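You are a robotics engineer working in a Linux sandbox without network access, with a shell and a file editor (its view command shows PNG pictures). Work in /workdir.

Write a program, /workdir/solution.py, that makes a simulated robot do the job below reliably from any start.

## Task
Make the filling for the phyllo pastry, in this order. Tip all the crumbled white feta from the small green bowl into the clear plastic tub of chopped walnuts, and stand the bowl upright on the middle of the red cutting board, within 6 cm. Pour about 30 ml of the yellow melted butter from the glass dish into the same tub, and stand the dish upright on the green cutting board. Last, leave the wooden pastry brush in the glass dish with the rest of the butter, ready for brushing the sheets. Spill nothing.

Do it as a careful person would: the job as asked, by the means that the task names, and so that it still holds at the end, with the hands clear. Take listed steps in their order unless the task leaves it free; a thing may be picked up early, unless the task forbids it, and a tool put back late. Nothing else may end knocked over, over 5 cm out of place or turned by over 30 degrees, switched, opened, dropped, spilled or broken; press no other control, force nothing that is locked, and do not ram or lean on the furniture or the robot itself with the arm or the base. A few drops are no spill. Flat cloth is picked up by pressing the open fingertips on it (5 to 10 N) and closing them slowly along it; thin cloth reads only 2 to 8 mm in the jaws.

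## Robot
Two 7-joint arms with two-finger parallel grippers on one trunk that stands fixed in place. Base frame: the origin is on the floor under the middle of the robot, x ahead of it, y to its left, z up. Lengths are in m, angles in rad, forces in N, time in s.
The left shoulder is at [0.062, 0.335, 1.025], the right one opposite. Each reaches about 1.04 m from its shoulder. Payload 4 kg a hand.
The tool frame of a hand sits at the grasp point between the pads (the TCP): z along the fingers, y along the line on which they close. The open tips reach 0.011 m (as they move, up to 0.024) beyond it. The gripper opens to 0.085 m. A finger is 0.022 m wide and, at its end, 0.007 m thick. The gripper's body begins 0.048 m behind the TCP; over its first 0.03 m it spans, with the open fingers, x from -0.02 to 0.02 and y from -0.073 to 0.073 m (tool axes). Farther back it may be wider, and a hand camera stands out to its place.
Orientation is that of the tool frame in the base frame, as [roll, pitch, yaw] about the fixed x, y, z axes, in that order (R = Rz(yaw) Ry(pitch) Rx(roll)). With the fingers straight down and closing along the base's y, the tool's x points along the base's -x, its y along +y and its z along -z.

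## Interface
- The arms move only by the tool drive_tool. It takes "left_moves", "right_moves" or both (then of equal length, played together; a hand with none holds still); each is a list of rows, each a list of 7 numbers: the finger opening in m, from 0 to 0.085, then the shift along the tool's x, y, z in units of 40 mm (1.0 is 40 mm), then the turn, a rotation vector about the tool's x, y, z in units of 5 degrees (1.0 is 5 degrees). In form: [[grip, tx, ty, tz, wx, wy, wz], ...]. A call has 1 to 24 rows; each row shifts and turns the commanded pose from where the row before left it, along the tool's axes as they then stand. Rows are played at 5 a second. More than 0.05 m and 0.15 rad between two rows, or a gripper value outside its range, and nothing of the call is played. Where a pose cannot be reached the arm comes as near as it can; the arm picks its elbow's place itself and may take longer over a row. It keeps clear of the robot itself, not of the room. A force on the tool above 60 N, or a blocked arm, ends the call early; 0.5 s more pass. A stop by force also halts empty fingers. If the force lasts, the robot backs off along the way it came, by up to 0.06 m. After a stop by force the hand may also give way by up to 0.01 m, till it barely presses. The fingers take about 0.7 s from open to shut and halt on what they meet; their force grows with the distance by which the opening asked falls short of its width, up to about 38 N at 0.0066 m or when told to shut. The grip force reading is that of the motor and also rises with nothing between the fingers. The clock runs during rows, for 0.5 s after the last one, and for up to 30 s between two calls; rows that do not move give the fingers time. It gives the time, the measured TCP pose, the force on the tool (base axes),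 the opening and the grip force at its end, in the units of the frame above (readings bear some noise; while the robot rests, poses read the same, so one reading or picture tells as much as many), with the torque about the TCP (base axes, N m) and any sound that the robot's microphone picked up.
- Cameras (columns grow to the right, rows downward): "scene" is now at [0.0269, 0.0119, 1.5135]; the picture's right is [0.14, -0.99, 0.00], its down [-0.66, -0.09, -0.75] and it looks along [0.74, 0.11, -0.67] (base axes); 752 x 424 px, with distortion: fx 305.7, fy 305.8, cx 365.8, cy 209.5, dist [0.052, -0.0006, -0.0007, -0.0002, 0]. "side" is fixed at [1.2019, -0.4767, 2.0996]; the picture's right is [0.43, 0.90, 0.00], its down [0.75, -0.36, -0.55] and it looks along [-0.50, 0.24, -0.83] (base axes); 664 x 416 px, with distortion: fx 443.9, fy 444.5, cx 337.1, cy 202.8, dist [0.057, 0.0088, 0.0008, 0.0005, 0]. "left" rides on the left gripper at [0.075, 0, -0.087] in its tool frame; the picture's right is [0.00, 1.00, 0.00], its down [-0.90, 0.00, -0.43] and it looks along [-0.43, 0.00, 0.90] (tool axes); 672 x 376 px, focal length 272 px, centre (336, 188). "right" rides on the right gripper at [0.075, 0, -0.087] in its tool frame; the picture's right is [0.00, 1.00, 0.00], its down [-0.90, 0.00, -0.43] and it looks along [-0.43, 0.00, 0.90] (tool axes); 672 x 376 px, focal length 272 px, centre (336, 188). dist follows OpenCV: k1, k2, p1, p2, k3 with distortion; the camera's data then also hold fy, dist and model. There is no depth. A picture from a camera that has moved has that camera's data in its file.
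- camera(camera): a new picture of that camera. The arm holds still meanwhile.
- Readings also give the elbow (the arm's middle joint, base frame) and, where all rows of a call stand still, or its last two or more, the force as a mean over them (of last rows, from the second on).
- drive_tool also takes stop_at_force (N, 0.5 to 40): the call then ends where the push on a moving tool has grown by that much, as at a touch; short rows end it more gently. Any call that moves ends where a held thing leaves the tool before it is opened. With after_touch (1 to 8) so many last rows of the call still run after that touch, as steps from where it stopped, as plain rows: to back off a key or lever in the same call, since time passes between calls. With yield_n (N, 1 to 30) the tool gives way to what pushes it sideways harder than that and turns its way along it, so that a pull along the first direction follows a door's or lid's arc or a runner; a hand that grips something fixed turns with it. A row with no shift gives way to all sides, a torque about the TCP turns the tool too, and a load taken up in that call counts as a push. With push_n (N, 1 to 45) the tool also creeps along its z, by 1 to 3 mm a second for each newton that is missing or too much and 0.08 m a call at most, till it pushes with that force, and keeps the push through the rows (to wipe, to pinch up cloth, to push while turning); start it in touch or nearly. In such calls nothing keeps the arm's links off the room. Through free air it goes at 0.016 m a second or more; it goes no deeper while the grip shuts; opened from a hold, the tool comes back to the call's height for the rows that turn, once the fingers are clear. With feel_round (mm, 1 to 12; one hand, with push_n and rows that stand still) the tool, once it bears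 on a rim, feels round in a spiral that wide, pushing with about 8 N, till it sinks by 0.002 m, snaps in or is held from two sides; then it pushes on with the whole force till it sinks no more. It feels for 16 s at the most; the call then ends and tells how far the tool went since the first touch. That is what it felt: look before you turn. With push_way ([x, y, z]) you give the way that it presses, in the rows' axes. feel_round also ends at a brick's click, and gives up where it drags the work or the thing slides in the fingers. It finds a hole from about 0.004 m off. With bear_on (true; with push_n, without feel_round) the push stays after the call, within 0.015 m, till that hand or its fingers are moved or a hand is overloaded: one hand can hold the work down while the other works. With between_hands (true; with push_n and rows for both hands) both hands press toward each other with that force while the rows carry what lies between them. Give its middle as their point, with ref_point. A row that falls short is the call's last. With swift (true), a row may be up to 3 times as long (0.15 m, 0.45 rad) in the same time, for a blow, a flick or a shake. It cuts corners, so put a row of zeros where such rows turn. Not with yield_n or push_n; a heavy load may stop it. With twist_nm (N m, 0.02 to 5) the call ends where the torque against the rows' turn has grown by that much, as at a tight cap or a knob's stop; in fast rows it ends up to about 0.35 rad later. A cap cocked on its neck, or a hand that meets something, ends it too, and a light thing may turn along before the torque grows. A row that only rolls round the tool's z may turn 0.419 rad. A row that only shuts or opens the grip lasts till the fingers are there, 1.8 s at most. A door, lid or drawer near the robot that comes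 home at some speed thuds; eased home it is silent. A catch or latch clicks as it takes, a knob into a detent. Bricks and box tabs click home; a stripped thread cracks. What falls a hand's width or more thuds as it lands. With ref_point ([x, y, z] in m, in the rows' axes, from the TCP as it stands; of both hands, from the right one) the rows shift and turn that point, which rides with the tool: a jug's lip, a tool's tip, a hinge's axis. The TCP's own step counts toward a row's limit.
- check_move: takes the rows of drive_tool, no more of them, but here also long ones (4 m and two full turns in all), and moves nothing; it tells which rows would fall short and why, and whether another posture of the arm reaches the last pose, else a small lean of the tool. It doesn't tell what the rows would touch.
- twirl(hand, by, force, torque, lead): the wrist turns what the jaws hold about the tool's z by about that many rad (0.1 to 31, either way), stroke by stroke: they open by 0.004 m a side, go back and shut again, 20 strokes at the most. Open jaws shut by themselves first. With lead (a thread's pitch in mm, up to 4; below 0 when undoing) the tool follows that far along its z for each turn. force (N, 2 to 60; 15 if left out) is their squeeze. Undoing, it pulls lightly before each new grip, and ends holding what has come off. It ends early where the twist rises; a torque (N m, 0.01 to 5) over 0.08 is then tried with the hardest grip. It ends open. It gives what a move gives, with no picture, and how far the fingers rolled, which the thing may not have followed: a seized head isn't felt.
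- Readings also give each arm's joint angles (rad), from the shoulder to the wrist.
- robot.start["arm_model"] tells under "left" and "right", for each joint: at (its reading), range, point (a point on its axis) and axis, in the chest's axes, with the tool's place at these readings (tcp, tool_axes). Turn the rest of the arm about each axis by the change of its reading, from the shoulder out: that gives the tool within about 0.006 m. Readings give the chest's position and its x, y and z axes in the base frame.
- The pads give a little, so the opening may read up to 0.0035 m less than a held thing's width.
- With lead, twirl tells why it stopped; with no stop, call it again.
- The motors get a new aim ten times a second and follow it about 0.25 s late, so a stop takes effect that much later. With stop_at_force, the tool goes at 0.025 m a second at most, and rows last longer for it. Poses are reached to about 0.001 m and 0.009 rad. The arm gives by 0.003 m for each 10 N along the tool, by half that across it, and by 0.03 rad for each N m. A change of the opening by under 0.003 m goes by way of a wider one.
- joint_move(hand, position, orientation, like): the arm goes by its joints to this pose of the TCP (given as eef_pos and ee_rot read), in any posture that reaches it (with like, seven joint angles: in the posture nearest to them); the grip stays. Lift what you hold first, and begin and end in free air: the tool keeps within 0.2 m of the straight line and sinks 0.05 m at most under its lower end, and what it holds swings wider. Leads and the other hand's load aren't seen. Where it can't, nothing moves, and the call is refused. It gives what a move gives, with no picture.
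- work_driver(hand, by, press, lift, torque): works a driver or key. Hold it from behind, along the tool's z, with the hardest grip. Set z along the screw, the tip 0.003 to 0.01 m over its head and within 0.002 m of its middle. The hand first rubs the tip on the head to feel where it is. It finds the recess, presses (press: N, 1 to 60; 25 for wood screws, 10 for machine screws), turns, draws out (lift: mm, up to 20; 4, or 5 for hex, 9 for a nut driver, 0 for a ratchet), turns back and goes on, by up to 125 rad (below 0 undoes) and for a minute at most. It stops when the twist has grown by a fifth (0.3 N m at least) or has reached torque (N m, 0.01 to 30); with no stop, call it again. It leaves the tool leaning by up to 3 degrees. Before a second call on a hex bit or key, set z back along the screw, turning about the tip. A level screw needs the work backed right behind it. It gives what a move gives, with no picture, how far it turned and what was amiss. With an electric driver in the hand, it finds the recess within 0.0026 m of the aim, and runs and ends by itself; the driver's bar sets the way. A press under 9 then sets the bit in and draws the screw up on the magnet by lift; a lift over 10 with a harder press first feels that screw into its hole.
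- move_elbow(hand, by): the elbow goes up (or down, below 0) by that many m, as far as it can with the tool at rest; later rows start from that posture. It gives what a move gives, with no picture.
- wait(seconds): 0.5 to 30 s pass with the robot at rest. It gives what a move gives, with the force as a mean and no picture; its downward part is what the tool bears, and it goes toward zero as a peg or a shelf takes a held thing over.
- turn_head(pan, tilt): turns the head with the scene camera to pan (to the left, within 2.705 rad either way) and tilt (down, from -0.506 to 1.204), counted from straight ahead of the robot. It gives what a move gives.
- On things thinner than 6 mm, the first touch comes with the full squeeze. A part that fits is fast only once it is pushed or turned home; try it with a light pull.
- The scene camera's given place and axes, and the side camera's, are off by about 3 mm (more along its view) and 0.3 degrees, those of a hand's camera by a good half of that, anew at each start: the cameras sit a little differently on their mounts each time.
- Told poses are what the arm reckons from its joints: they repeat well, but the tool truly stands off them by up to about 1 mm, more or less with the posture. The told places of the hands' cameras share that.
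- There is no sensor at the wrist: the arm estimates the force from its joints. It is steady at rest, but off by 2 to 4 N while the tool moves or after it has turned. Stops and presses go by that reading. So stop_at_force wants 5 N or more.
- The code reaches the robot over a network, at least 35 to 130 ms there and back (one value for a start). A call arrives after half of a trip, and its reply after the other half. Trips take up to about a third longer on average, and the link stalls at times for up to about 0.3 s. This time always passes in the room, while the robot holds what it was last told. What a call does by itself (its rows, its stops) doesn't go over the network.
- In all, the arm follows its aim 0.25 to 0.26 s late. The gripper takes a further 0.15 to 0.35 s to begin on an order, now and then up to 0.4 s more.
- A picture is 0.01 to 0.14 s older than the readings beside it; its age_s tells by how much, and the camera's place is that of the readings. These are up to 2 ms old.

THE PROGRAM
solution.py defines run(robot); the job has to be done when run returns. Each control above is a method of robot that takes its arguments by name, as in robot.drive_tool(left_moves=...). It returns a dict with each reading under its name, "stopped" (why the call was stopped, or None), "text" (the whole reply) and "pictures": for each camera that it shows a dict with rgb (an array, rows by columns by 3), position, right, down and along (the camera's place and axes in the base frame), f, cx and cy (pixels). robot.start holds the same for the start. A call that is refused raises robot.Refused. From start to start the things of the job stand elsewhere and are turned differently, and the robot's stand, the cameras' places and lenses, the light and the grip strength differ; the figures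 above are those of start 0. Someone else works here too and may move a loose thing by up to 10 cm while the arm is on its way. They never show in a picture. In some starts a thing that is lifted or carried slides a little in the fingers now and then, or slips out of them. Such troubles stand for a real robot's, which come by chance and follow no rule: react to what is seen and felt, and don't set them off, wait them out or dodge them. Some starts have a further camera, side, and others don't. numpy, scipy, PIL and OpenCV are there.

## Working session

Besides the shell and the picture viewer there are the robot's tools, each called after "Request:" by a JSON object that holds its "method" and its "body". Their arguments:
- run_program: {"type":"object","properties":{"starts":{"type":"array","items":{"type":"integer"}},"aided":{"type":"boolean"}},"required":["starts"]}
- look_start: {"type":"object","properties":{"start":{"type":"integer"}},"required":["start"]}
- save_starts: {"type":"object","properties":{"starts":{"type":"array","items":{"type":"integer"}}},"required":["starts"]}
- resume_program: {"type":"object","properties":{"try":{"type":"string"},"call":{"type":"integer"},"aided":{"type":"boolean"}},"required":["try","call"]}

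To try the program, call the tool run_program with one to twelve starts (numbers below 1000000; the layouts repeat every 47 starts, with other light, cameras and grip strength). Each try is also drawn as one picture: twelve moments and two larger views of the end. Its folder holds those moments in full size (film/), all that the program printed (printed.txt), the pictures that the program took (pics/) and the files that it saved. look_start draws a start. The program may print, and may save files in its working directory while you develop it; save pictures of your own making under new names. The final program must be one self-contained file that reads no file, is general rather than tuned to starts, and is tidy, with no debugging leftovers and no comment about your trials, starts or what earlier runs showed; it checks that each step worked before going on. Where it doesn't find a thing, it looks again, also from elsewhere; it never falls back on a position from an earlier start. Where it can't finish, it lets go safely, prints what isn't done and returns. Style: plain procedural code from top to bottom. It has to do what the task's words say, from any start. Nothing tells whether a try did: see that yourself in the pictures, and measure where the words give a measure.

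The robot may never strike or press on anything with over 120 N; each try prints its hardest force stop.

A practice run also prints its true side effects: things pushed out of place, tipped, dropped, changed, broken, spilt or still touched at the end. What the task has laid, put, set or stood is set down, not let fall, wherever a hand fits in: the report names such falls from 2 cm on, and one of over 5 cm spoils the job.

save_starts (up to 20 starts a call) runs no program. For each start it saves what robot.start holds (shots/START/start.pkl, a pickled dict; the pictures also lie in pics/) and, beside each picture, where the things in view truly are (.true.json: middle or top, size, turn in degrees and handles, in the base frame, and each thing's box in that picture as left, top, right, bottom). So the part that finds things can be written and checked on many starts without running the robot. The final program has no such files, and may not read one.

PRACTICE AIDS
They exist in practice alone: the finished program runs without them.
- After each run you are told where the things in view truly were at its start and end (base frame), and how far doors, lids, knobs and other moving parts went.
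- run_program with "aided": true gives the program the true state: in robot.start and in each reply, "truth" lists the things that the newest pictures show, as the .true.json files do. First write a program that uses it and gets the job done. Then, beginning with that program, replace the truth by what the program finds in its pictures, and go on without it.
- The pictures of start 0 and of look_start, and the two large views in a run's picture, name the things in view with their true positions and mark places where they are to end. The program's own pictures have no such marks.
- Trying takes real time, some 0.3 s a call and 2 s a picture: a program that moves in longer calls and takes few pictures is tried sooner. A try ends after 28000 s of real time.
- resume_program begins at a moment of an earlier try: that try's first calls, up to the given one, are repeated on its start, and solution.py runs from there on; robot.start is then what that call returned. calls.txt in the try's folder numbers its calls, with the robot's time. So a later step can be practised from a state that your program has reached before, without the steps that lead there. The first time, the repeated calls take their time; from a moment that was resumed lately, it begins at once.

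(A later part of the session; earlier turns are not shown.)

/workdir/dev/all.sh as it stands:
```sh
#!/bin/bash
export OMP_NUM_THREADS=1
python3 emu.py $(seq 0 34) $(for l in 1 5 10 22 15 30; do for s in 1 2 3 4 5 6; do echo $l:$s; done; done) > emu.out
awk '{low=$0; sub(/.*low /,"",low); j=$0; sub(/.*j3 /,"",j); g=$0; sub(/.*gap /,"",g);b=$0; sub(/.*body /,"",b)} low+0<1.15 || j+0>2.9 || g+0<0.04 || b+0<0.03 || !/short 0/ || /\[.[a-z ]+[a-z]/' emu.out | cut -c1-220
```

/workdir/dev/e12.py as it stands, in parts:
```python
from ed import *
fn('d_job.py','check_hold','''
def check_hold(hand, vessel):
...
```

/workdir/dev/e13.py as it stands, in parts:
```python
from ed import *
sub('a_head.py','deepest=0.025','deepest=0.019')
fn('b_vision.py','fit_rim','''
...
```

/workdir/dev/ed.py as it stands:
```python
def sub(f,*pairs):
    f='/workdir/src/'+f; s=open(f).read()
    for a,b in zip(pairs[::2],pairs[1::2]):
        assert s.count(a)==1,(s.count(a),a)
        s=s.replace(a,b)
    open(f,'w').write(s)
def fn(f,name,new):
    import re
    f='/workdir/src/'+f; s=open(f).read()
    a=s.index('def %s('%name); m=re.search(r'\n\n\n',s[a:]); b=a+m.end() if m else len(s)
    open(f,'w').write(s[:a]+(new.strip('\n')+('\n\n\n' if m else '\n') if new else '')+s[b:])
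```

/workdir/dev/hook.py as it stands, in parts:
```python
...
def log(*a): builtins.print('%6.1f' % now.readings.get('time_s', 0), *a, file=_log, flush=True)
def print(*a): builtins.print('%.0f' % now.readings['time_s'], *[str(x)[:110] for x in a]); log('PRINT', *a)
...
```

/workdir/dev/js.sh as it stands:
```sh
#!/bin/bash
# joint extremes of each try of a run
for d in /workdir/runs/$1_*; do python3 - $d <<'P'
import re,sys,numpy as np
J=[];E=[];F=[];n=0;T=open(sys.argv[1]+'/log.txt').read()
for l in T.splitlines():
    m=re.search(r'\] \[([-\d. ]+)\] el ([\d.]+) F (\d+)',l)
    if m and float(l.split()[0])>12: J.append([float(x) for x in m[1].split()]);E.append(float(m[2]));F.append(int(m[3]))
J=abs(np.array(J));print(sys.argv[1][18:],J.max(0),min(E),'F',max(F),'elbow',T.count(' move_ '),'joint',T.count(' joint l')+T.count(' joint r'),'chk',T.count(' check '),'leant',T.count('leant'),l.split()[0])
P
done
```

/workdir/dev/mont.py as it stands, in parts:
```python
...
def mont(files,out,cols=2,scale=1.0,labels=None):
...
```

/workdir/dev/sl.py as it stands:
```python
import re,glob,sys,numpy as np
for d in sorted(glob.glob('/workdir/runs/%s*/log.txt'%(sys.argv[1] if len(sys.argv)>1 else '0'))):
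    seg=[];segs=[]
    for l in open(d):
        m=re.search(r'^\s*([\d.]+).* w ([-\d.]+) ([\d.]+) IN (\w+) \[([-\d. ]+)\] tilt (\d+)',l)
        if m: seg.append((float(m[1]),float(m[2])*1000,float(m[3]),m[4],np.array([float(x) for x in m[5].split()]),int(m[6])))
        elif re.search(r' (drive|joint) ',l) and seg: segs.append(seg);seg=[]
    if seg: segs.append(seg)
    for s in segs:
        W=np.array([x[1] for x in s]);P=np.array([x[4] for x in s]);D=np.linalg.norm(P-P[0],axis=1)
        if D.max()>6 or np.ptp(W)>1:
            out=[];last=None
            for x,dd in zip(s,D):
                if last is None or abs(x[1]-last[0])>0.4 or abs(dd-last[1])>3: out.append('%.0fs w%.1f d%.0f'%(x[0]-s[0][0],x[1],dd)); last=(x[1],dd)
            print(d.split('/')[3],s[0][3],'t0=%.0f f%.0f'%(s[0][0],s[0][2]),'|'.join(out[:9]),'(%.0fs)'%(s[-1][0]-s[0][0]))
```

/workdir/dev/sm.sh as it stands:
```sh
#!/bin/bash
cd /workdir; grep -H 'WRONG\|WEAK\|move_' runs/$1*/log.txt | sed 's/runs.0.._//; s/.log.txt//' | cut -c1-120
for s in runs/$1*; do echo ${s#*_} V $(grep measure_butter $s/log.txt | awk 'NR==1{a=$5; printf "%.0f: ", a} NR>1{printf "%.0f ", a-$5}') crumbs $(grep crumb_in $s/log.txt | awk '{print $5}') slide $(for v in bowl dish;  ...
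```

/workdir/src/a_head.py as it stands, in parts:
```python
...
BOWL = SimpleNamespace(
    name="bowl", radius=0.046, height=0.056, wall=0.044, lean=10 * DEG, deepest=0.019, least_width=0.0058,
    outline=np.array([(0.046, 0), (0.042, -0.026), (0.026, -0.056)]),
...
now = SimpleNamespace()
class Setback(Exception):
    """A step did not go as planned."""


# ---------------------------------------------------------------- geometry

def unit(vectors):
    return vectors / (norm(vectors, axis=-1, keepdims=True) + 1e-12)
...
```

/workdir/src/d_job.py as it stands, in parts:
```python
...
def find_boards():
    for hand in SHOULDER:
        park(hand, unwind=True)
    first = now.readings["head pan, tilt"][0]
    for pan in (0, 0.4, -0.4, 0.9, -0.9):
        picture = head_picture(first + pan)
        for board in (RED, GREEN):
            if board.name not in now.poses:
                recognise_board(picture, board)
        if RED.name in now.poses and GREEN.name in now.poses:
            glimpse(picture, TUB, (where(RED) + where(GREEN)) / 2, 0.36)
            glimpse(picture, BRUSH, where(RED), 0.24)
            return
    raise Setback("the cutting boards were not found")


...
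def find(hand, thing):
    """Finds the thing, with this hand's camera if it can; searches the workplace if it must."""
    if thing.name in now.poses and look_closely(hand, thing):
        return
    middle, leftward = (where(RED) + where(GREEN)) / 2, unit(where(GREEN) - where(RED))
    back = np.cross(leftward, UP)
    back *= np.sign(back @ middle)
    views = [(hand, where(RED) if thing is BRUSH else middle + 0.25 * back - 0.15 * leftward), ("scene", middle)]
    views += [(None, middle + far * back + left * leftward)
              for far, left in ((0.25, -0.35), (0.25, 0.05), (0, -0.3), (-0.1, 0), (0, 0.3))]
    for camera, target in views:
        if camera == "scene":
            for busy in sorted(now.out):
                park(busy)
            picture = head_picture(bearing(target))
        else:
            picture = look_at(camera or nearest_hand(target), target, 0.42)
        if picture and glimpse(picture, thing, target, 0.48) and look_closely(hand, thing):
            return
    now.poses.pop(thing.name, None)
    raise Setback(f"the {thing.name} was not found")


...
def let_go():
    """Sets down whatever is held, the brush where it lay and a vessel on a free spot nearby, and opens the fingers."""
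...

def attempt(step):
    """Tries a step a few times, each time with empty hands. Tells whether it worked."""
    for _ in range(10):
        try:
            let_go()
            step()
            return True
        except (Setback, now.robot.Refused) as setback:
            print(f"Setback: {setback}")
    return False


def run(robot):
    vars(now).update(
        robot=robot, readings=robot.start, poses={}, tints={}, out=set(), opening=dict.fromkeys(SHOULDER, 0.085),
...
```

```bash
cd /workdir/dev && ./js.sh 027; ./sm.sh 027 | grep -v move_; python3 sl.py 027 | grep -v brush | grep -v '^[^|]*|[^|]*$' | cut -c1-200; grep -a 'IN bowl\|PRINT' ../runs/027_start142/log.txt | sed 's/  */ /g' | awk '$1>140 && $1<280' | cut -c1-150
```

```text
start102 [1.6 1.2 1.5 2.  1.6 1.5 2.1] 1.19 F 11 elbow 17 joint 2 chk 0 leant 0 399.7
start109 [1.5 1.1 1.  2.1 1.4 1.8 2.1] 1.19 F 8 elbow 6 joint 2 chk 0 leant 0 364.8
start116 [2.8 1.1 2.3 2.1 1.2 2.  2.1] 1.2 F 7 elbow 7 joint 3 chk 0 leant 0 450.7
start117 [2.2 1.1 1.1 2.1 1.6 1.4 1.9] 1.21 F 9 elbow 8 joint 2 chk 0 leant 0 303.5
start128 [1.6 1.2 1.6 2.1 1.6 1.5 1.7] 1.16 F 7 elbow 9 joint 3 chk 0 leant 0 435.4
start142 [2.5 1.1 2.1 2.1 1.2 2.  2.4] 1.22 F 6 elbow 10 joint 6 chk 0 leant 0 758.1
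start53 [2.3 1.  1.6 2.1 1.6 1.5 1.7] 1.24 F 8 elbow 12 joint 2 chk 0 leant 0 421.6
start54 [2.3 1.2 1.7 2.1 1.6 1.5 1.6] 1.19 F 10 elbow 10 joint 3 chk 0 leant 0 393.1
start77 [1.2 1.  1.5 2.1 1.4 1.8 2. ] 1.25 F 10 elbow 2 joint 3 chk 0 leant 0 368.8
start79 [2.3 1.2 1.5 2.1 1.7 1.6 1.8] 1.19 F 8 elbow 14 joint 3 chk 0 leant 0 422.4
start116:  19.7 SEE 1 glimpse brush False   WRONG
start77:  17.2 SEE 1 glimpse brush False   WRONG
start79: 191.3 SEE 24 glimpse dish True [ 0.611 -0.249  1.006] err 348.9 WRONG
start79: 211.3 SEE 28 glimpse dish False   WRONG
start102 V 121: 15 28 crumbs False False slide 14 4 checks 0 max F 11
start109 V 124: 12 24 30 crumbs False False slide -0 1 checks 0 max F 8
start116 V 122: 19 25 30 crumbs False False slide 7 4 checks 0 max F 7
start117 V 123: 16 28 crumbs False False slide 0 4 checks 0 max F 9
start128 V 119: -1 16 32 crumbs False False slide 8 2 checks 0 max F 7
start142 V 121: 8 16 29 crumbs False False slide 8 8 checks 0 max F 6
start53 V 122: 19 25 26 26 29 crumbs False False slide 5 10 checks 0 max F 8
start54 V 120: 7 20 27 31 crumbs False False slide 3 6 checks 0 max F 10
start77 V 125: 14 22 29 crumbs False False slide 8 6 checks 0 max F 10
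start79 V 118: 4 16 30 crumbs False False slide 1 6 checks 0 max F 8
027_start102 bowl t0=77 f26 0s w8.0 d0|9s w6.8 d3|18s w25.2 d3 (18s)
027_start102 bowl t0=118 f26 0s w8.0 d0|9s w6.8 d5|37s w6.0 d8|40s w5.6 d12|42s w4.0 d15|56s w22.0 d18 (56s)
027_start102 dish t0=235 f26 0s w8.8 d0|6s w8.4 d3|20s w26.0 d3 (20s)
027_start102 dish t0=274 f26 0s w8.8 d0|12s w8.4 d4|70s w26.8 d4 (70s)
027_start109 dish t0=223 f38 0s w8.0 d0|26s w7.6 d0|81s w26.0 d1 (81s)
027_start116 bowl t0=91 f27 0s w7.6 d0|14s w7.2 d5|28s w25.2 d5 (28s)
027_start116 dish t0=271 f27 0s w7.9 d0|13s w7.2 d3|24s w24.8 d4 (24s)
027_start116 dish t0=314 f27 0s w8.5 d0|6s w7.9 d0|79s w7.6 d3|82s w25.9 d3 (82s)
027_start142 bowl t0=144 f28 0s w7.6 d0|13s w7.2 d3|16s w4.0 d11|39s w22.0 d12 (39s)
027_start142 bowl t0=209 f28 0s w7.6 d0|7s w6.8 d2|13s w4.0 d10|25s w22.0 d10 (25s)
027_start142 bowl t0=252 f28 0s w6.8 d0|14s w5.2 d6|29s w22.8 d6 (29s)
027_start142 bowl t0=302 f28 0s w7.6 d0|8s w7.2 d4|22s w4.8 d11|42s w22.8 d13 (42s)
027_start142 bowl t0=376 f28 0s w7.2 d0|16s w4.4 d7|40s w22.8 d9 (40s)
027_start142 bowl t0=442 f28 0s w7.6 d0|52s w6.8 d2|60s w24.8 d4 (60s)
027_start142 dish t0=546 f28 0s w7.6 d0|14s w7.2 d4|21s w6.4 d8|46s w24.8 d10 (46s)
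027_start142 dish t0=623 f28 0s w8.4 d0|32s w8.0 d2|42s w6.8 d6|70s w24.0 d8 (70s)
027_start54 dish t0=193 f38 0s w9.4 d0|7s w8.6 d2|44s w26.3 d2 (44s)
027_start77 bowl t0=60 f35 0s w7.1 d0|2s w6.3 d4|5s w4.8 d9|17s w22.9 d10 (17s)
027_start77 bowl t0=98 f35 0s w7.6 d0|5s w6.7 d3|23s w6.3 d4|46s w23.9 d7 (46s)
027_start77 dish t0=176 f35 0s w8.0 d0|2s w7.6 d1|21s w7.1 d4|29s w25.2 d4 (29s)
027_start77 dish t0=237 f35 0s w8.8 d0|34s w8.4 d1|51s w7.6 d5|69s w6.7 d7|82s w24.4 d7 (82s)
 144.4 drive l [0.2845, 0.705, 1.0352] [-0.7 0.2 -0.3 2.1 1.1 1. -2.3] el 1.44 F 2 w 0.0076 28.4 IN bowl [-22. 37. 32.] tilt 2 
 146.4 drive l [0.2843, 0.7041, 1.1066] [-0.8 0.1 -0.3 1.9 1. 1.1 -2. ] el 1.44 F 1 w 0.0076 27.8 IN bowl [-23. 37. 32.] tilt 2 
 149.8 drive l [0.3784, 0.5325, 1.1092] [-0.4 0. -0.5 2. 0.9 1.3 -2.1] el 1.45 F 2 w 0.0076 28.0 IN bowl [-22. 37. 34.] tilt 3 
 152.1 drive l [0.3663, 0.3393, 1.1101] [-0.2 -0.1 -0.9 2. 0.8 1.3 -2.2] el 1.44 F 3 w 0.0076 27.7 IN bowl [-22. 37. 34.] tilt 3 
 154.3 drive l [0.5652, 0.4039, 1.1149] [-0.4 0. -0.5 1.9 0.8 0.6 -1.3] el 1.45 F 2 w 0.0072 27.7 IN bowl [-22. 38. 34.] tilt 3 
 157.4 drive l [0.523, 0.5273, 1.1125] [-1.8 0.5 -1.5 1.8 0.1 0.7 0.5] el 1.39 F 3 w 0.0072 27.9 IN bowl [-23. 38. 35.] tilt 2 
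 160.6 drive l [0.3161, 0.5688, 1.1094] [-2.2 0.9 -1.7 1.7 0.1 1.3 1. ] el 1.30 F 3 w 0.004 24.9 IN bowl [-30. 37. 40.] tilt 4 
 163.0 PRINT Setback: the bowl has slid in the fingers
 163.0 drive l [0.316, 0.5679, 1.1104] [-2.2 0.9 -1.8 1.7 0.1 1.3 1. ] el 1.30 F 3 w 0.004 24.8 IN bowl [-30. 37. 40.] tilt 4 
 164.4 move_ l [0.3159, 0.5683, 1.1106] [-1.7 0.3 -0.5 1.7 -0.6 1.6 1.8] el 1.43 F 3 w 0.004 24.9 IN bowl [-30. 37. 39.] tilt 3 ['left hand out of rea
 167.9 drive l [0.4402, 0.6596, 1.1106] [-1.5 0.2 -0.4 1.7 -0.8 1. 1.3] el 1.44 F 2 w 0.004 24.8 IN bowl [-30. 38. 40.] tilt 3 
 170.4 drive l [0.4518, 0.7395, 1.1119] [-1.1 0.1 -0.2 1.8 -0.3 0.5 0.3] el 1.44 F 3 w 0.004 24.5 IN bowl [-30. 37. 39.] tilt 3 
 172.8 drive l [0.371, 0.7531, 1.1105] [-0.3 0.1 0.4 1.9 0.7 0.6 -1.3] el 1.44 F 2 w 0.004 24.3 IN bowl [-29. 38. 39.] tilt 3 
 175.4 drive l [0.2816, 0.7038, 1.0507] [-0.1 0.1 0.5 2. 0.9 0.9 -2. ] el 1.44 F 1 w 0.004 24.5 IN bowl [-30. 37. 39.] tilt 3 
 177.8 drive l [0.2803, 0.7046, 1.0363] [-0.1 0.1 0.5 2.1 1. 0.8 -2.2] el 1.44 F 2 w 0.004 24.7 IN bowl [-30. 38. 39.] tilt 2 
 180.5 drive l [0.2805, 0.7048, 1.0242] [-0.1 0.2 0.5 2.1 1. 0.8 -2.2] el 1.44 F 0 w 0.004 24.3 IN bowl [-30. 38. 40.] tilt 2 stopped in row 10 (left 
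 183.0 drive l [0.2805, 0.7047, 1.0242] [-0.1 0.2 0.5 2.1 1. 0.8 -2.2] el 1.44 F 1 w 0.022 0.0 IN bowl [-31. 38. 40.] tilt 0 
 208.6 drive l [0.2846, 0.7049, 1.0349] [-0. 0.2 0.5 2.1 1. 0.9 -2.2] el 1.44 F 2 w 0.0076 28.4 IN bowl [-23. 38. 31.] tilt 2 
 210.6 drive l [0.2841, 0.7051, 1.1062] [-0. 0.1 0.5 2. 0.9 1.1 -2. ] el 1.45 F 2 w 0.0076 27.4 IN bowl [-23. 37. 32.] tilt 2 
 213.7 drive l [0.3785, 0.5334, 1.1087] [ 0.3 -0. 0.2 2. 0.9 1.2 -2.1] el 1.45 F 3 w 0.0076 27.3 IN bowl [-24. 37. 32.] tilt 2 
 216.0 drive l [0.3674, 0.3388, 1.1112] [ 0.6 -0.1 -0.2 2.1 0.8 1.4 -2.2] el 1.44 F 2 w 0.0068 27.6 IN bowl [-23. 37. 33.] tilt 2 
 218.2 drive l [0.5696, 0.4029, 1.1162] [ 0.3 0. 0.2 2. 0.8 0.5 -1.3] el 1.45 F 3 w 0.0068 27.7 IN bowl [-23. 37. 34.] tilt 2 
 221.3 drive l [0.5289, 0.5276, 1.1148] [-1.1 0.2 -0.3 1.8 -0.9 0.9 1.3] el 1.44 F 3 w 0.004 25.1 IN bowl [-29. 38. 39.] tilt 2 
 225.1 PRINT Setback: the bowl has slid in the fingers
 225.1 drive l [0.5294, 0.5281, 1.1152] [-1. 0.2 -0.3 1.8 -0.8 0.9 1.3] el 1.44 F 3 w 0.004 24.8 IN bowl [-28. 38. 40.] tilt 2 
 226.5 drive l [0.5731, 0.4874, 1.0481] [-0.9 0.3 -0.4 1.9 -0.9 0.6 1.3] el 1.43 F 2 w 0.004 25.5 IN bowl [-28. 38. 39.] tilt 2 
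 228.6 drive l [0.5732, 0.491, 1.0358] [-1. 0.3 -0.4 1.9 -1. 0.6 1.4] el 1.43 F 2 w 0.004 24.9 IN bowl [-28. 38. 40.] tilt 1 
 230.8 drive l [0.5733, 0.4898, 1.02] [-1. 0.3 -0.4 1.9 -1. 0.6 1.5] el 1.42 F 1 w 0.004 24.4 IN bowl [-28. 38. 39.] tilt 1 stopped in row 12 (left ha
 233.7 drive l [0.5727, 0.4891, 1.0199] [-1. 0.3 -0.4 1.9 -1. 0.6 1.5] el 1.42 F 1 w 0.022 0.0 IN bowl [-28. 38. 40.] tilt 0 
 251.9 drive l [0.5728, 0.4876, 1.0318] [-1.3 0.4 -0.8 1.9 -0.8 0.5 1.3] el 1.42 F 2 w 0.0068 27.8 IN bowl [-23. 38. 33.] tilt 2 
 253.9 drive l [0.5732, 0.4877, 1.1083] [-1.2 0.3 -0.7 1.8 -0.7 0.7 1.1] el 1.43 F 2 w 0.0068 27.6 IN bowl [-23. 38. 33.] tilt 2 
 257.0 drive l [0.5652, 0.3713, 1.109] [-0. 0. -0.2 2. 0.8 0.5 -1.4] el 1.45 F 3 w 0.0068 28.1 IN bowl [-24. 37. 32.] tilt 2 
 260.7 drive l [0.3634, 0.336, 1.1099] [ 0.2 -0.1 -0.5 2.1 0.8 1.4 -2.2] el 1.44 F 2 w 0.0068 27.5 IN bowl [-24. 37. 32.] tilt 1 
 263.1 drive l [0.5659, 0.3921, 1.1094] [-0. 0. -0.1 2. 0.8 0.5 -1.3] el 1.45 F 2 w 0.0068 28.0 IN bowl [-24. 37. 33.] tilt 1 
 266.2 drive l [0.5244, 0.523, 1.1094] [-1.5 0.3 -0.9 1.8 -0.7 0.8 1.2] el 1.43 F 1 w 0.0052 26.9 IN bowl [-27. 38. 37.] tilt 1 
 269.8 PRINT Setback: the bowl has slid in the fingers
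 269.8 drive l [0.5244, 0.5233, 1.1099] [-1.5 0.3 -0.9 1.8 -0.7 0.8 1.2] el 1.43 F 2 w 0.0052 26.1 IN bowl [-27. 38. 37.] tilt 1 
 271.2 drive l [0.5595, 0.472, 1.046] [-1.3 0.4 -0.9 1.9 -0.7 0.6 1.3] el 1.41 F 1 w 0.0052 26.5 IN bowl [-26. 38. 36.] tilt 1 
 273.3 move_ l [0.5593, 0.4725, 1.046] [-1. 0.3 -0.4 1.9 -1. 0.7 1.5] el 1.43 F 2 w 0.0052 25.6 IN bowl [-26. 38. 37.] tilt 1 ['left hand out of reach
 275.2 drive l [0.56, 0.4739, 1.0331] [-1. 0.3 -0.4 1.9 -1. 0.7 1.5] el 1.42 F 1 w 0.0052 26.3 IN bowl [-26. 38. 37.] tilt 1 
 277.6 drive l [0.5594, 0.4742, 1.0173] [-1. 0.4 -0.4 1.9 -1. 0.7 1.6] el 1.42 F 1 w 0.0052 26.1 IN bowl [-26. 38. 36.] tilt 1 stopped in row 12 (left
```

```bash
cd /workdir/dev && cat > sl3.py <<'E'
import re,glob,sys,numpy as np
R=[]
for d in sorted(glob.glob('/workdir/runs/02[5-7]*/log.txt')):
    C=[l.split() for l in open(d.replace('log.txt','calls.txt'))]; C=[c for c in C if len(c)>3 and c[0].isdigit()]; T=np.array([float(c[1]) for c in C])
    last=None
    for l in open(d):
        m=re.search(r'^\s*([\d.]+)\s+(\w+) . \[(.*?)\] \[(.*?)\].* w ([-\d.]+) ([\d.]+) IN (\w+) \[([-\d. ]+)\] tilt (\d+)',l)
        if m:
            x=dict(t=float(m[1]),k=m[2],p=np.array(eval(m[3])),q=np.array(m[4].split(),float),w=float(m[5])*1000,f=float(m[6]),n=m[7],i=np.array(m[8].split(),float),tilt=int(m[9]))
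            if last and x['f']>5 and x['n']!='brush' and x['w']>1 and last['w']>4.5:
                R.append((x['n'],last['w']-x['w'],np.linalg.norm(x['i']-last['i']),abs(x['q']-last['q']).max(),np.linalg.norm(x['p']-last['p']),x['k'],d[14:26],x['t'],last['tilt'],x['tilt'],(x['i']-last['i']).astype(int).tolist(),last['w']))
            last=x
        elif re.search(r' (drive|joint) ',l): last=None
for n in ('bowl','dish'):
    for k in ('drive','move_'):
      for lo,hi in ((0,.15),(.15,.35),(.35,.6),(.6,.9),(.9,1.3),(1.3,9)):
        X=np.array([r[1:3] for r in R if r[0]==n and lo<=r[3]<hi and r[5]==k]).reshape(-1,2)
        if len(X): print(n,k,'dq',lo,hi,'n',len(X),'dw>.7: %d'%(X[:,0]>.7).sum(),'dw>1.4: %d'%(X[:,0]>1.4).sum(),'mean %.2f'%X[:,0].mean())
for r in R:
    if r[1]>1.1: print('%s dw %.1f d %.0f dq %.1f dp %.2f %s %s %.0f tilt %d>%d %s w0 %.1f'%r)
E
python3 sl3.py
```

```text
bowl drive dq 0 0.15 n 79 dw>.7: 0 dw>1.4: 0 mean 0.00
bowl drive dq 0.15 0.35 n 126 dw>.7: 3 dw>1.4: 1 mean 0.04
bowl drive dq 0.35 0.6 n 154 dw>.7: 13 dw>1.4: 5 mean 0.14
bowl drive dq 0.6 0.9 n 167 dw>.7: 6 dw>1.4: 2 mean 0.09
bowl drive dq 0.9 1.3 n 72 dw>.7: 1 dw>1.4: 0 mean 0.05
bowl drive dq 1.3 9 n 18 dw>.7: 2 dw>1.4: 2 mean 0.27
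bowl move_ dq 0 0.15 n 16 dw>.7: 0 dw>1.4: 0 mean 0.00
bowl move_ dq 0.15 0.35 n 22 dw>.7: 0 dw>1.4: 0 mean 0.00
bowl move_ dq 0.35 0.6 n 29 dw>.7: 0 dw>1.4: 0 mean 0.02
bowl move_ dq 0.6 0.9 n 19 dw>.7: 0 dw>1.4: 0 mean -0.02
bowl move_ dq 0.9 1.3 n 3 dw>.7: 0 dw>1.4: 0 mean 0.00
bowl move_ dq 1.3 9 n 2 dw>.7: 0 dw>1.4: 0 mean 0.00
dish drive dq 0 0.15 n 101 dw>.7: 0 dw>1.4: 0 mean 0.01
dish drive dq 0.15 0.35 n 153 dw>.7: 2 dw>1.4: 0 mean 0.03
dish drive dq 0.35 0.6 n 137 dw>.7: 3 dw>1.4: 0 mean 0.04
dish drive dq 0.6 0.9 n 131 dw>.7: 7 dw>1.4: 1 mean 0.09
dish drive dq 0.9 1.3 n 38 dw>.7: 2 dw>1.4: 0 mean 0.08
dish drive dq 1.3 9 n 14 dw>.7: 1 dw>1.4: 0 mean 0.09
dish move_ dq 0 0.15 n 25 dw>.7: 0 dw>1.4: 0 mean 0.00
dish move_ dq 0.15 0.35 n 8 dw>.7: 0 dw>1.4: 0 mean 0.00
dish move_ dq 0.35 0.6 n 7 dw>.7: 0 dw>1.4: 0 mean 0.00
dish move_ dq 0.6 0.9 n 7 dw>.7: 0 dw>1.4: 0 mean 0.00
dish move_ dq 0.9 1.3 n 1 dw>.7: 0 dw>1.4: 0 mean 0.00
dish dw 1.3 d 7 dq 1.4 dp 0.15 drive 025_start48/ 205 tilt 1>6 [3, 0, 6] w0 8.0
bowl dw 1.3 d 3 dq 0.4 dp 0.18 drive 025_start55/ 96 tilt 2>6 [1, 0, 3] w0 8.0
dish dw 1.3 d 6 dq 1.2 dp 0.25 drive 025_start55/ 184 tilt 1>4 [2, -1, 6] w0 9.6
bowl dw 1.9 d 5 dq 0.6 dp 0.19 drive 025_start57/ 95 tilt 9>9 [-3, -1, 4] w0 6.4
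bowl dw 1.2 d 4 dq 0.5 dp 0.04 drive 025_start68/ 115 tilt 40>7 [0, 0, 4] w0 7.1
bowl dw 1.3 d 5 dq 0.4 dp 0.24 drive 025_start77/ 106 tilt 1>3 [-2, 0, 5] w0 7.6
bowl dw 1.3 d 9 dq 0.3 dp 0.25 drive 025_start77/ 136 tilt 9>9 [-5, -2, 7] w0 5.3
dish dw 1.3 d 5 dq 0.7 dp 0.19 drive 026_start55/ 183 tilt 1>5 [2, -1, 4] w0 9.6
bowl dw 3.1 d 15 dq 0.5 dp 0.25 drive 026_start77/ 76 tilt 2>7 [-6, 0, 14] w0 7.1
bowl dw 2.4 d 10 dq 0.4 dp 0.20 drive 026_start81/ 86 tilt 2>5 [-5, 1, 9] w0 7.5
dish dw 2.4 d 8 dq 0.6 dp 0.23 drive 026_start81/ 192 tilt 2>5 [-3, 0, 7] w0 9.9
bowl dw 1.2 d 4 dq 0.9 dp 0.18 drive 027_start102 86 tilt 3>7 [0, -1, 4] w0 8.0
bowl dw 1.2 d 5 dq 0.6 dp 0.14 drive 027_start102 128 tilt 2>5 [1, 0, 5] w0 8.0
bowl dw 1.6 d 7 dq 0.5 dp 0.04 drive 027_start102 161 tilt 35>10 [-4, 2, 5] w0 5.6
bowl dw 3.2 d 9 dq 0.6 dp 0.21 drive 027_start142 161 tilt 2>4 [-7, -1, 5] w0 7.2
bowl dw 2.8 d 8 dq 2.6 dp 0.13 drive 027_start142 221 tilt 2>2 [-6, 1, 5] w0 6.8
bowl dw 1.6 d 5 dq 2.5 dp 0.14 drive 027_start142 266 tilt 1>1 [-3, 1, 4] w0 6.8
bowl dw 2.4 d 7 dq 0.3 dp 0.03 drive 027_start142 324 tilt 1>26 [-5, -2, 5] w0 7.2
bowl dw 2.8 d 6 dq 0.7 dp 0.22 drive 027_start142 392 tilt 0>2 [-4, 0, 5] w0 7.2
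dish dw 1.2 d 3 dq 0.3 dp 0.02 drive 027_start142 666 tilt 22>35 [1, 0, 3] w0 8.0
bowl dw 1.5 d 5 dq 0.5 dp 0.24 drive 027_start77/ 66 tilt 5>6 [-2, 0, 5] w0 6.3
```

```bash
cd /workdir/dev && grep -a 'check_hold bowl' ../runs/027_start142/log.txt | head -4; grep -a 'check_hold bowl' ../runs/027_start102/log.txt; ls ../runs/027_start102/pics | head -30 | tr '\n' ' '; cat mont.py
```

```text
  73.4 SEE 8 check_hold bowl s 0.66 slide -0 V -0.0 tilt 3.7 true 2 err [-1.7 -0.3 -0.8]
  81.5 SEE 9 check_hold bowl s 0.73 slide 2 V -0.0 tilt 2.6 true 3 err [-0.5 -0.8 -1.9]
  90.6 SEE 10 check_hold bowl s 0.68 slide 6 V 0.0 tilt 2.8 true 1 err [ 0.5 -0.1 -3.7]
 110.7 SEE 11 check_hold bowl s 0.65 slide 2 V 0.0 tilt 2.9 true 2 err [ 0.2 -1.4 -0.8]
  79.2 SEE 9 check_hold bowl s 0.66 slide 3 V 0.0 tilt 2.5 true 1 err [ 4.2 -1.  -0.7]
  89.6 SEE 10 check_hold bowl s 0.69 slide 9 V 0.0 tilt 8.5 true 7 err [ 6.  -0.3 -2.2]
 120.4 SEE 16 check_hold bowl s 0.69 slide 7 V 0.0 tilt 4.7 true 1 err [ 5.9 -1.1 -2.4]
 132.2 SEE 17 check_hold bowl s 0.72 slide 5 V 0.0 tilt 3.9 true 5 err [0.1 1.3 0.4]
 135.2 SEE 18 check_hold bowl s 0.66 slide 3 V -0.0 tilt 1.8 true 2 err [0.9 1.1 1.2]
 169.0 SEE 19 check_hold bowl s 0.69 slide 14 V 0.0 tilt 7.3 true 10 err [-0.1  2.8 -3. ]
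000_left.json 000_left.png 000_right.json 000_right.png 000_scene.json 000_scene.png 000_side.json 000_side.png 006_scene.json 006_scene.png 012_right.json 012_right.png 019_right.json 019_right.png 041_right.json 041_right.png 045_right.json 045_right.png 049_right.json 049_right.png 053_right.json 053_right.png 057_right.json 057_right.png 062_right.json 062_right.png 072_right.json 072_right.png 078_right.json 078_right.png import sys,cv2,numpy as np
def mont(files,out,cols=2,scale=1.0,labels=None):
    ims=[cv2.imread(f) if isinstance(f,str) else f for f in files]
    h=max(i.shape[0] for i in ims);w=max(i.shape[1] for i in ims)
    rows=(len(ims)+cols-1)//cols
    M=np.zeros((rows*h,cols*w,3),np.uint8)
    for k,i in enumerate(ims):
        r,c=divmod(k,cols)
        M[r*h:r*h+i.shape[0],c*w:c*w+i.shape[1]]=i
        l=labels[k] if labels else (files[k][-32:] if isinstance(files[k],str) else '')
        cv2.putText(M,l,(c*w+4,r*h+14),0,0.45,(0,255,255),1)
    if scale!=1: M=cv2.resize(M,None,fx=scale,fy=scale,interpolation=cv2.INTER_AREA if scale<1 else cv2.INTER_CUBIC)
    cv2.imwrite(out,M)
if __name__=='__main__':
    mont(sys.argv[4:],sys.argv[1],int(sys.argv[2]),float(sys.argv[3]))
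```

```bash
cd /workdir/dev && python3 - <<'E'
import glob,cv2
from mont import mont
F=[f for f in sorted(glob.glob('../runs/027_start102/pics/*.png')) if '000_' not in f]
ims=[cv2.imread(F[i-1])[60:330,170:570] for i in (14,15,16,19)]
mont(ims,'m1.png',2,1.6)
E
```

```text
(no output)
```

View /workdir/dev/m1.png

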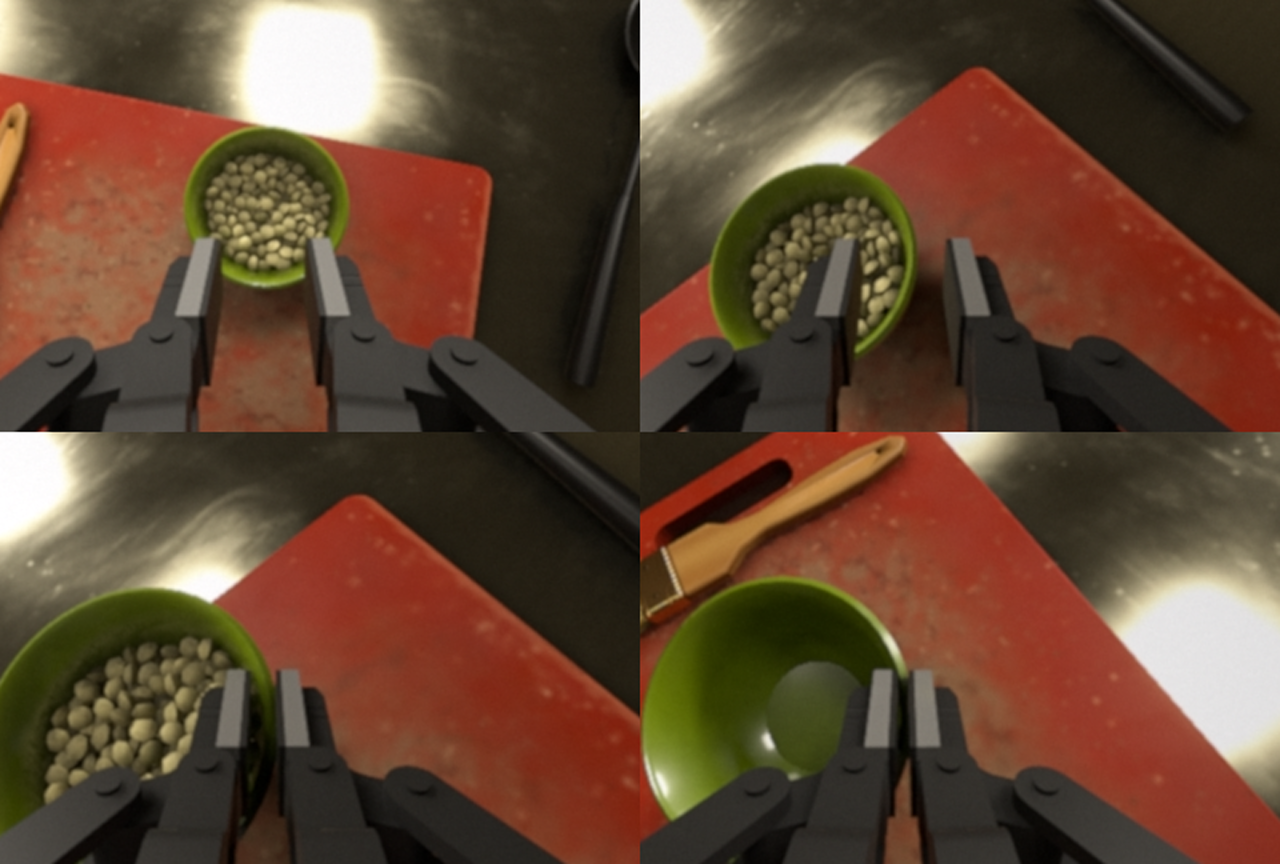

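```bash
cd /workdir/dev && grep -a 'SEE' ../runs/027_start79/log.txt | awk '$1>180 && $1<250' | cut -c1-130; python3 - <<'E'
import glob,cv2
from mont import mont
F=[f for f in sorted(glob.glob('../runs/027_start79/pics/*.png')) if '000_' not in f]
mont([F[i-1] for i in (24,28,29,30)],'m1.png',2,0.9)
E
```

```text
 187.0 SEE 23 recognise tub True [0.497 0.102 1.023] err 3.6
 191.3 SEE 24 glimpse dish True [ 0.611 -0.249  1.006] err 348.9 WRONG
 194.1 SEE 25 recognise dish False  
 198.0 SEE 26 recognise dish False  
 204.2 SEE 27 recognise dish False  
 211.3 SEE 28 glimpse dish False   WRONG
 217.6 SEE 29 glimpse dish True [ 0.931 -0.091  0.994] err 9.0
 233.7 SEE 30 recognise dish True [ 0.922 -0.097  0.994] err 3.0
 238.1 SEE 31 recognise dish True [ 0.919 -0.097  0.994] err 4.7
 243.7 SEE 32 check_hold dish s 0.40 slide 4 V 115.3 tilt 3.6 true 5 err [ 0.1 -3.1 -5.1]
```

View /workdir/dev/m1.png

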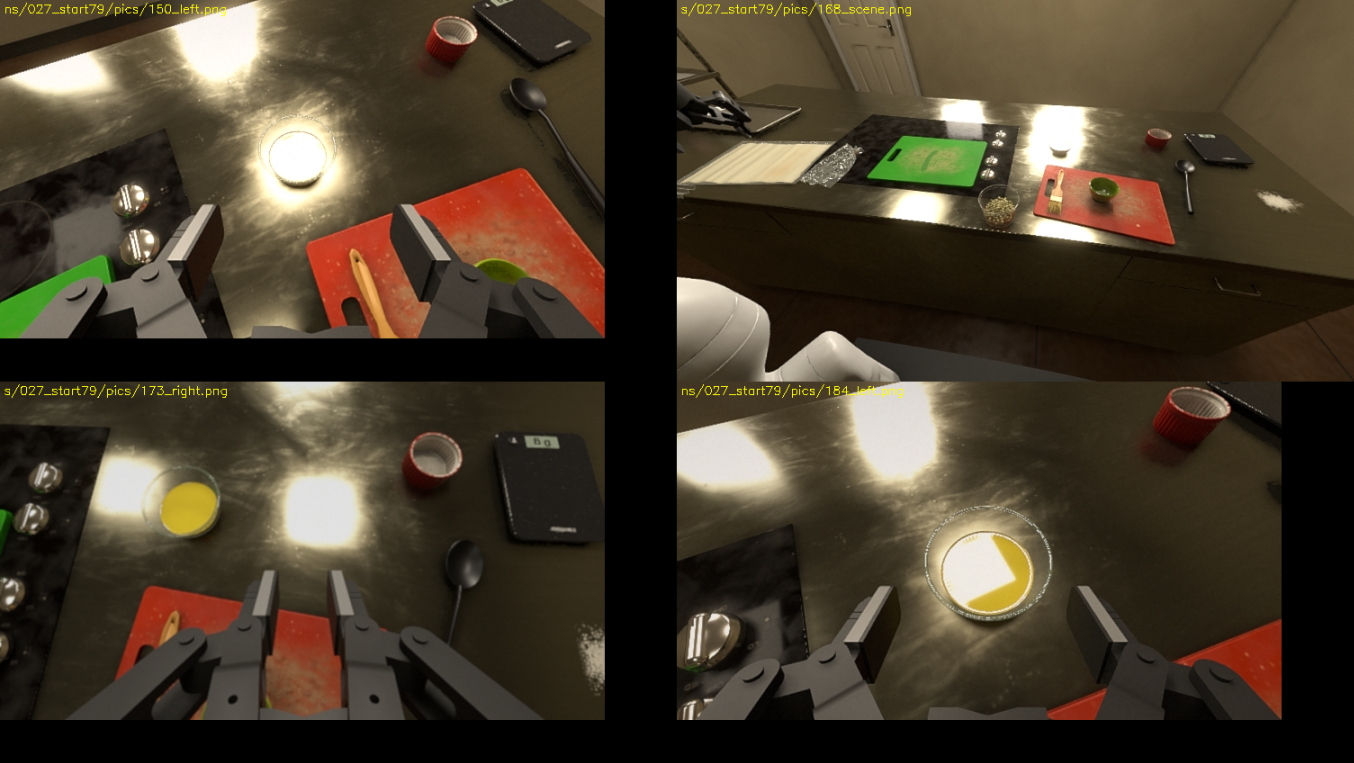

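```bash
cd /workdir/dev && cat > e1.py <<'E'
from ed import *
sub('a_head.py','deepest=0.019, least_width=0.0058','deepest=0.023, least_width=0.0061',
'''    """A step did not go as planned."""
''','''    """A step did not go as planned."""


class NotFound(Setback):
    """A search of the whole workplace was in vain."""
''')
sub('d_job.py','raise Setback("the cutting boards were not found")','raise NotFound("the cutting boards were not found")',
'raise Setback(f"the {thing.name} was not found")','raise NotFound(f"the {thing.name} was not found")')
fn('d_job.py','attempt','''
def attempt(step):
    """Tries a step again and again, each time with empty hands. Tells whether it worked."""
    patience = 18
    while patience > 0:
        try:
            let_go()
            step()
            return True
        except (Setback, now.robot.Refused) as setback:
            print(f"Setback: {setback}")
            patience -= 6 if isinstance(setback, NotFound) else 1
    return False
''')
E
python3 e1.py; ./build.sh; ./all.sh; ./build.sh hook
```

```text
  1:1 tub [0.37 0.45] t 243 low 1.26 j3 3.1 gap 0.14 body 0.15 short 1 joint 4 elbow 3 chk 0 0 0 0 0 0 0 
```

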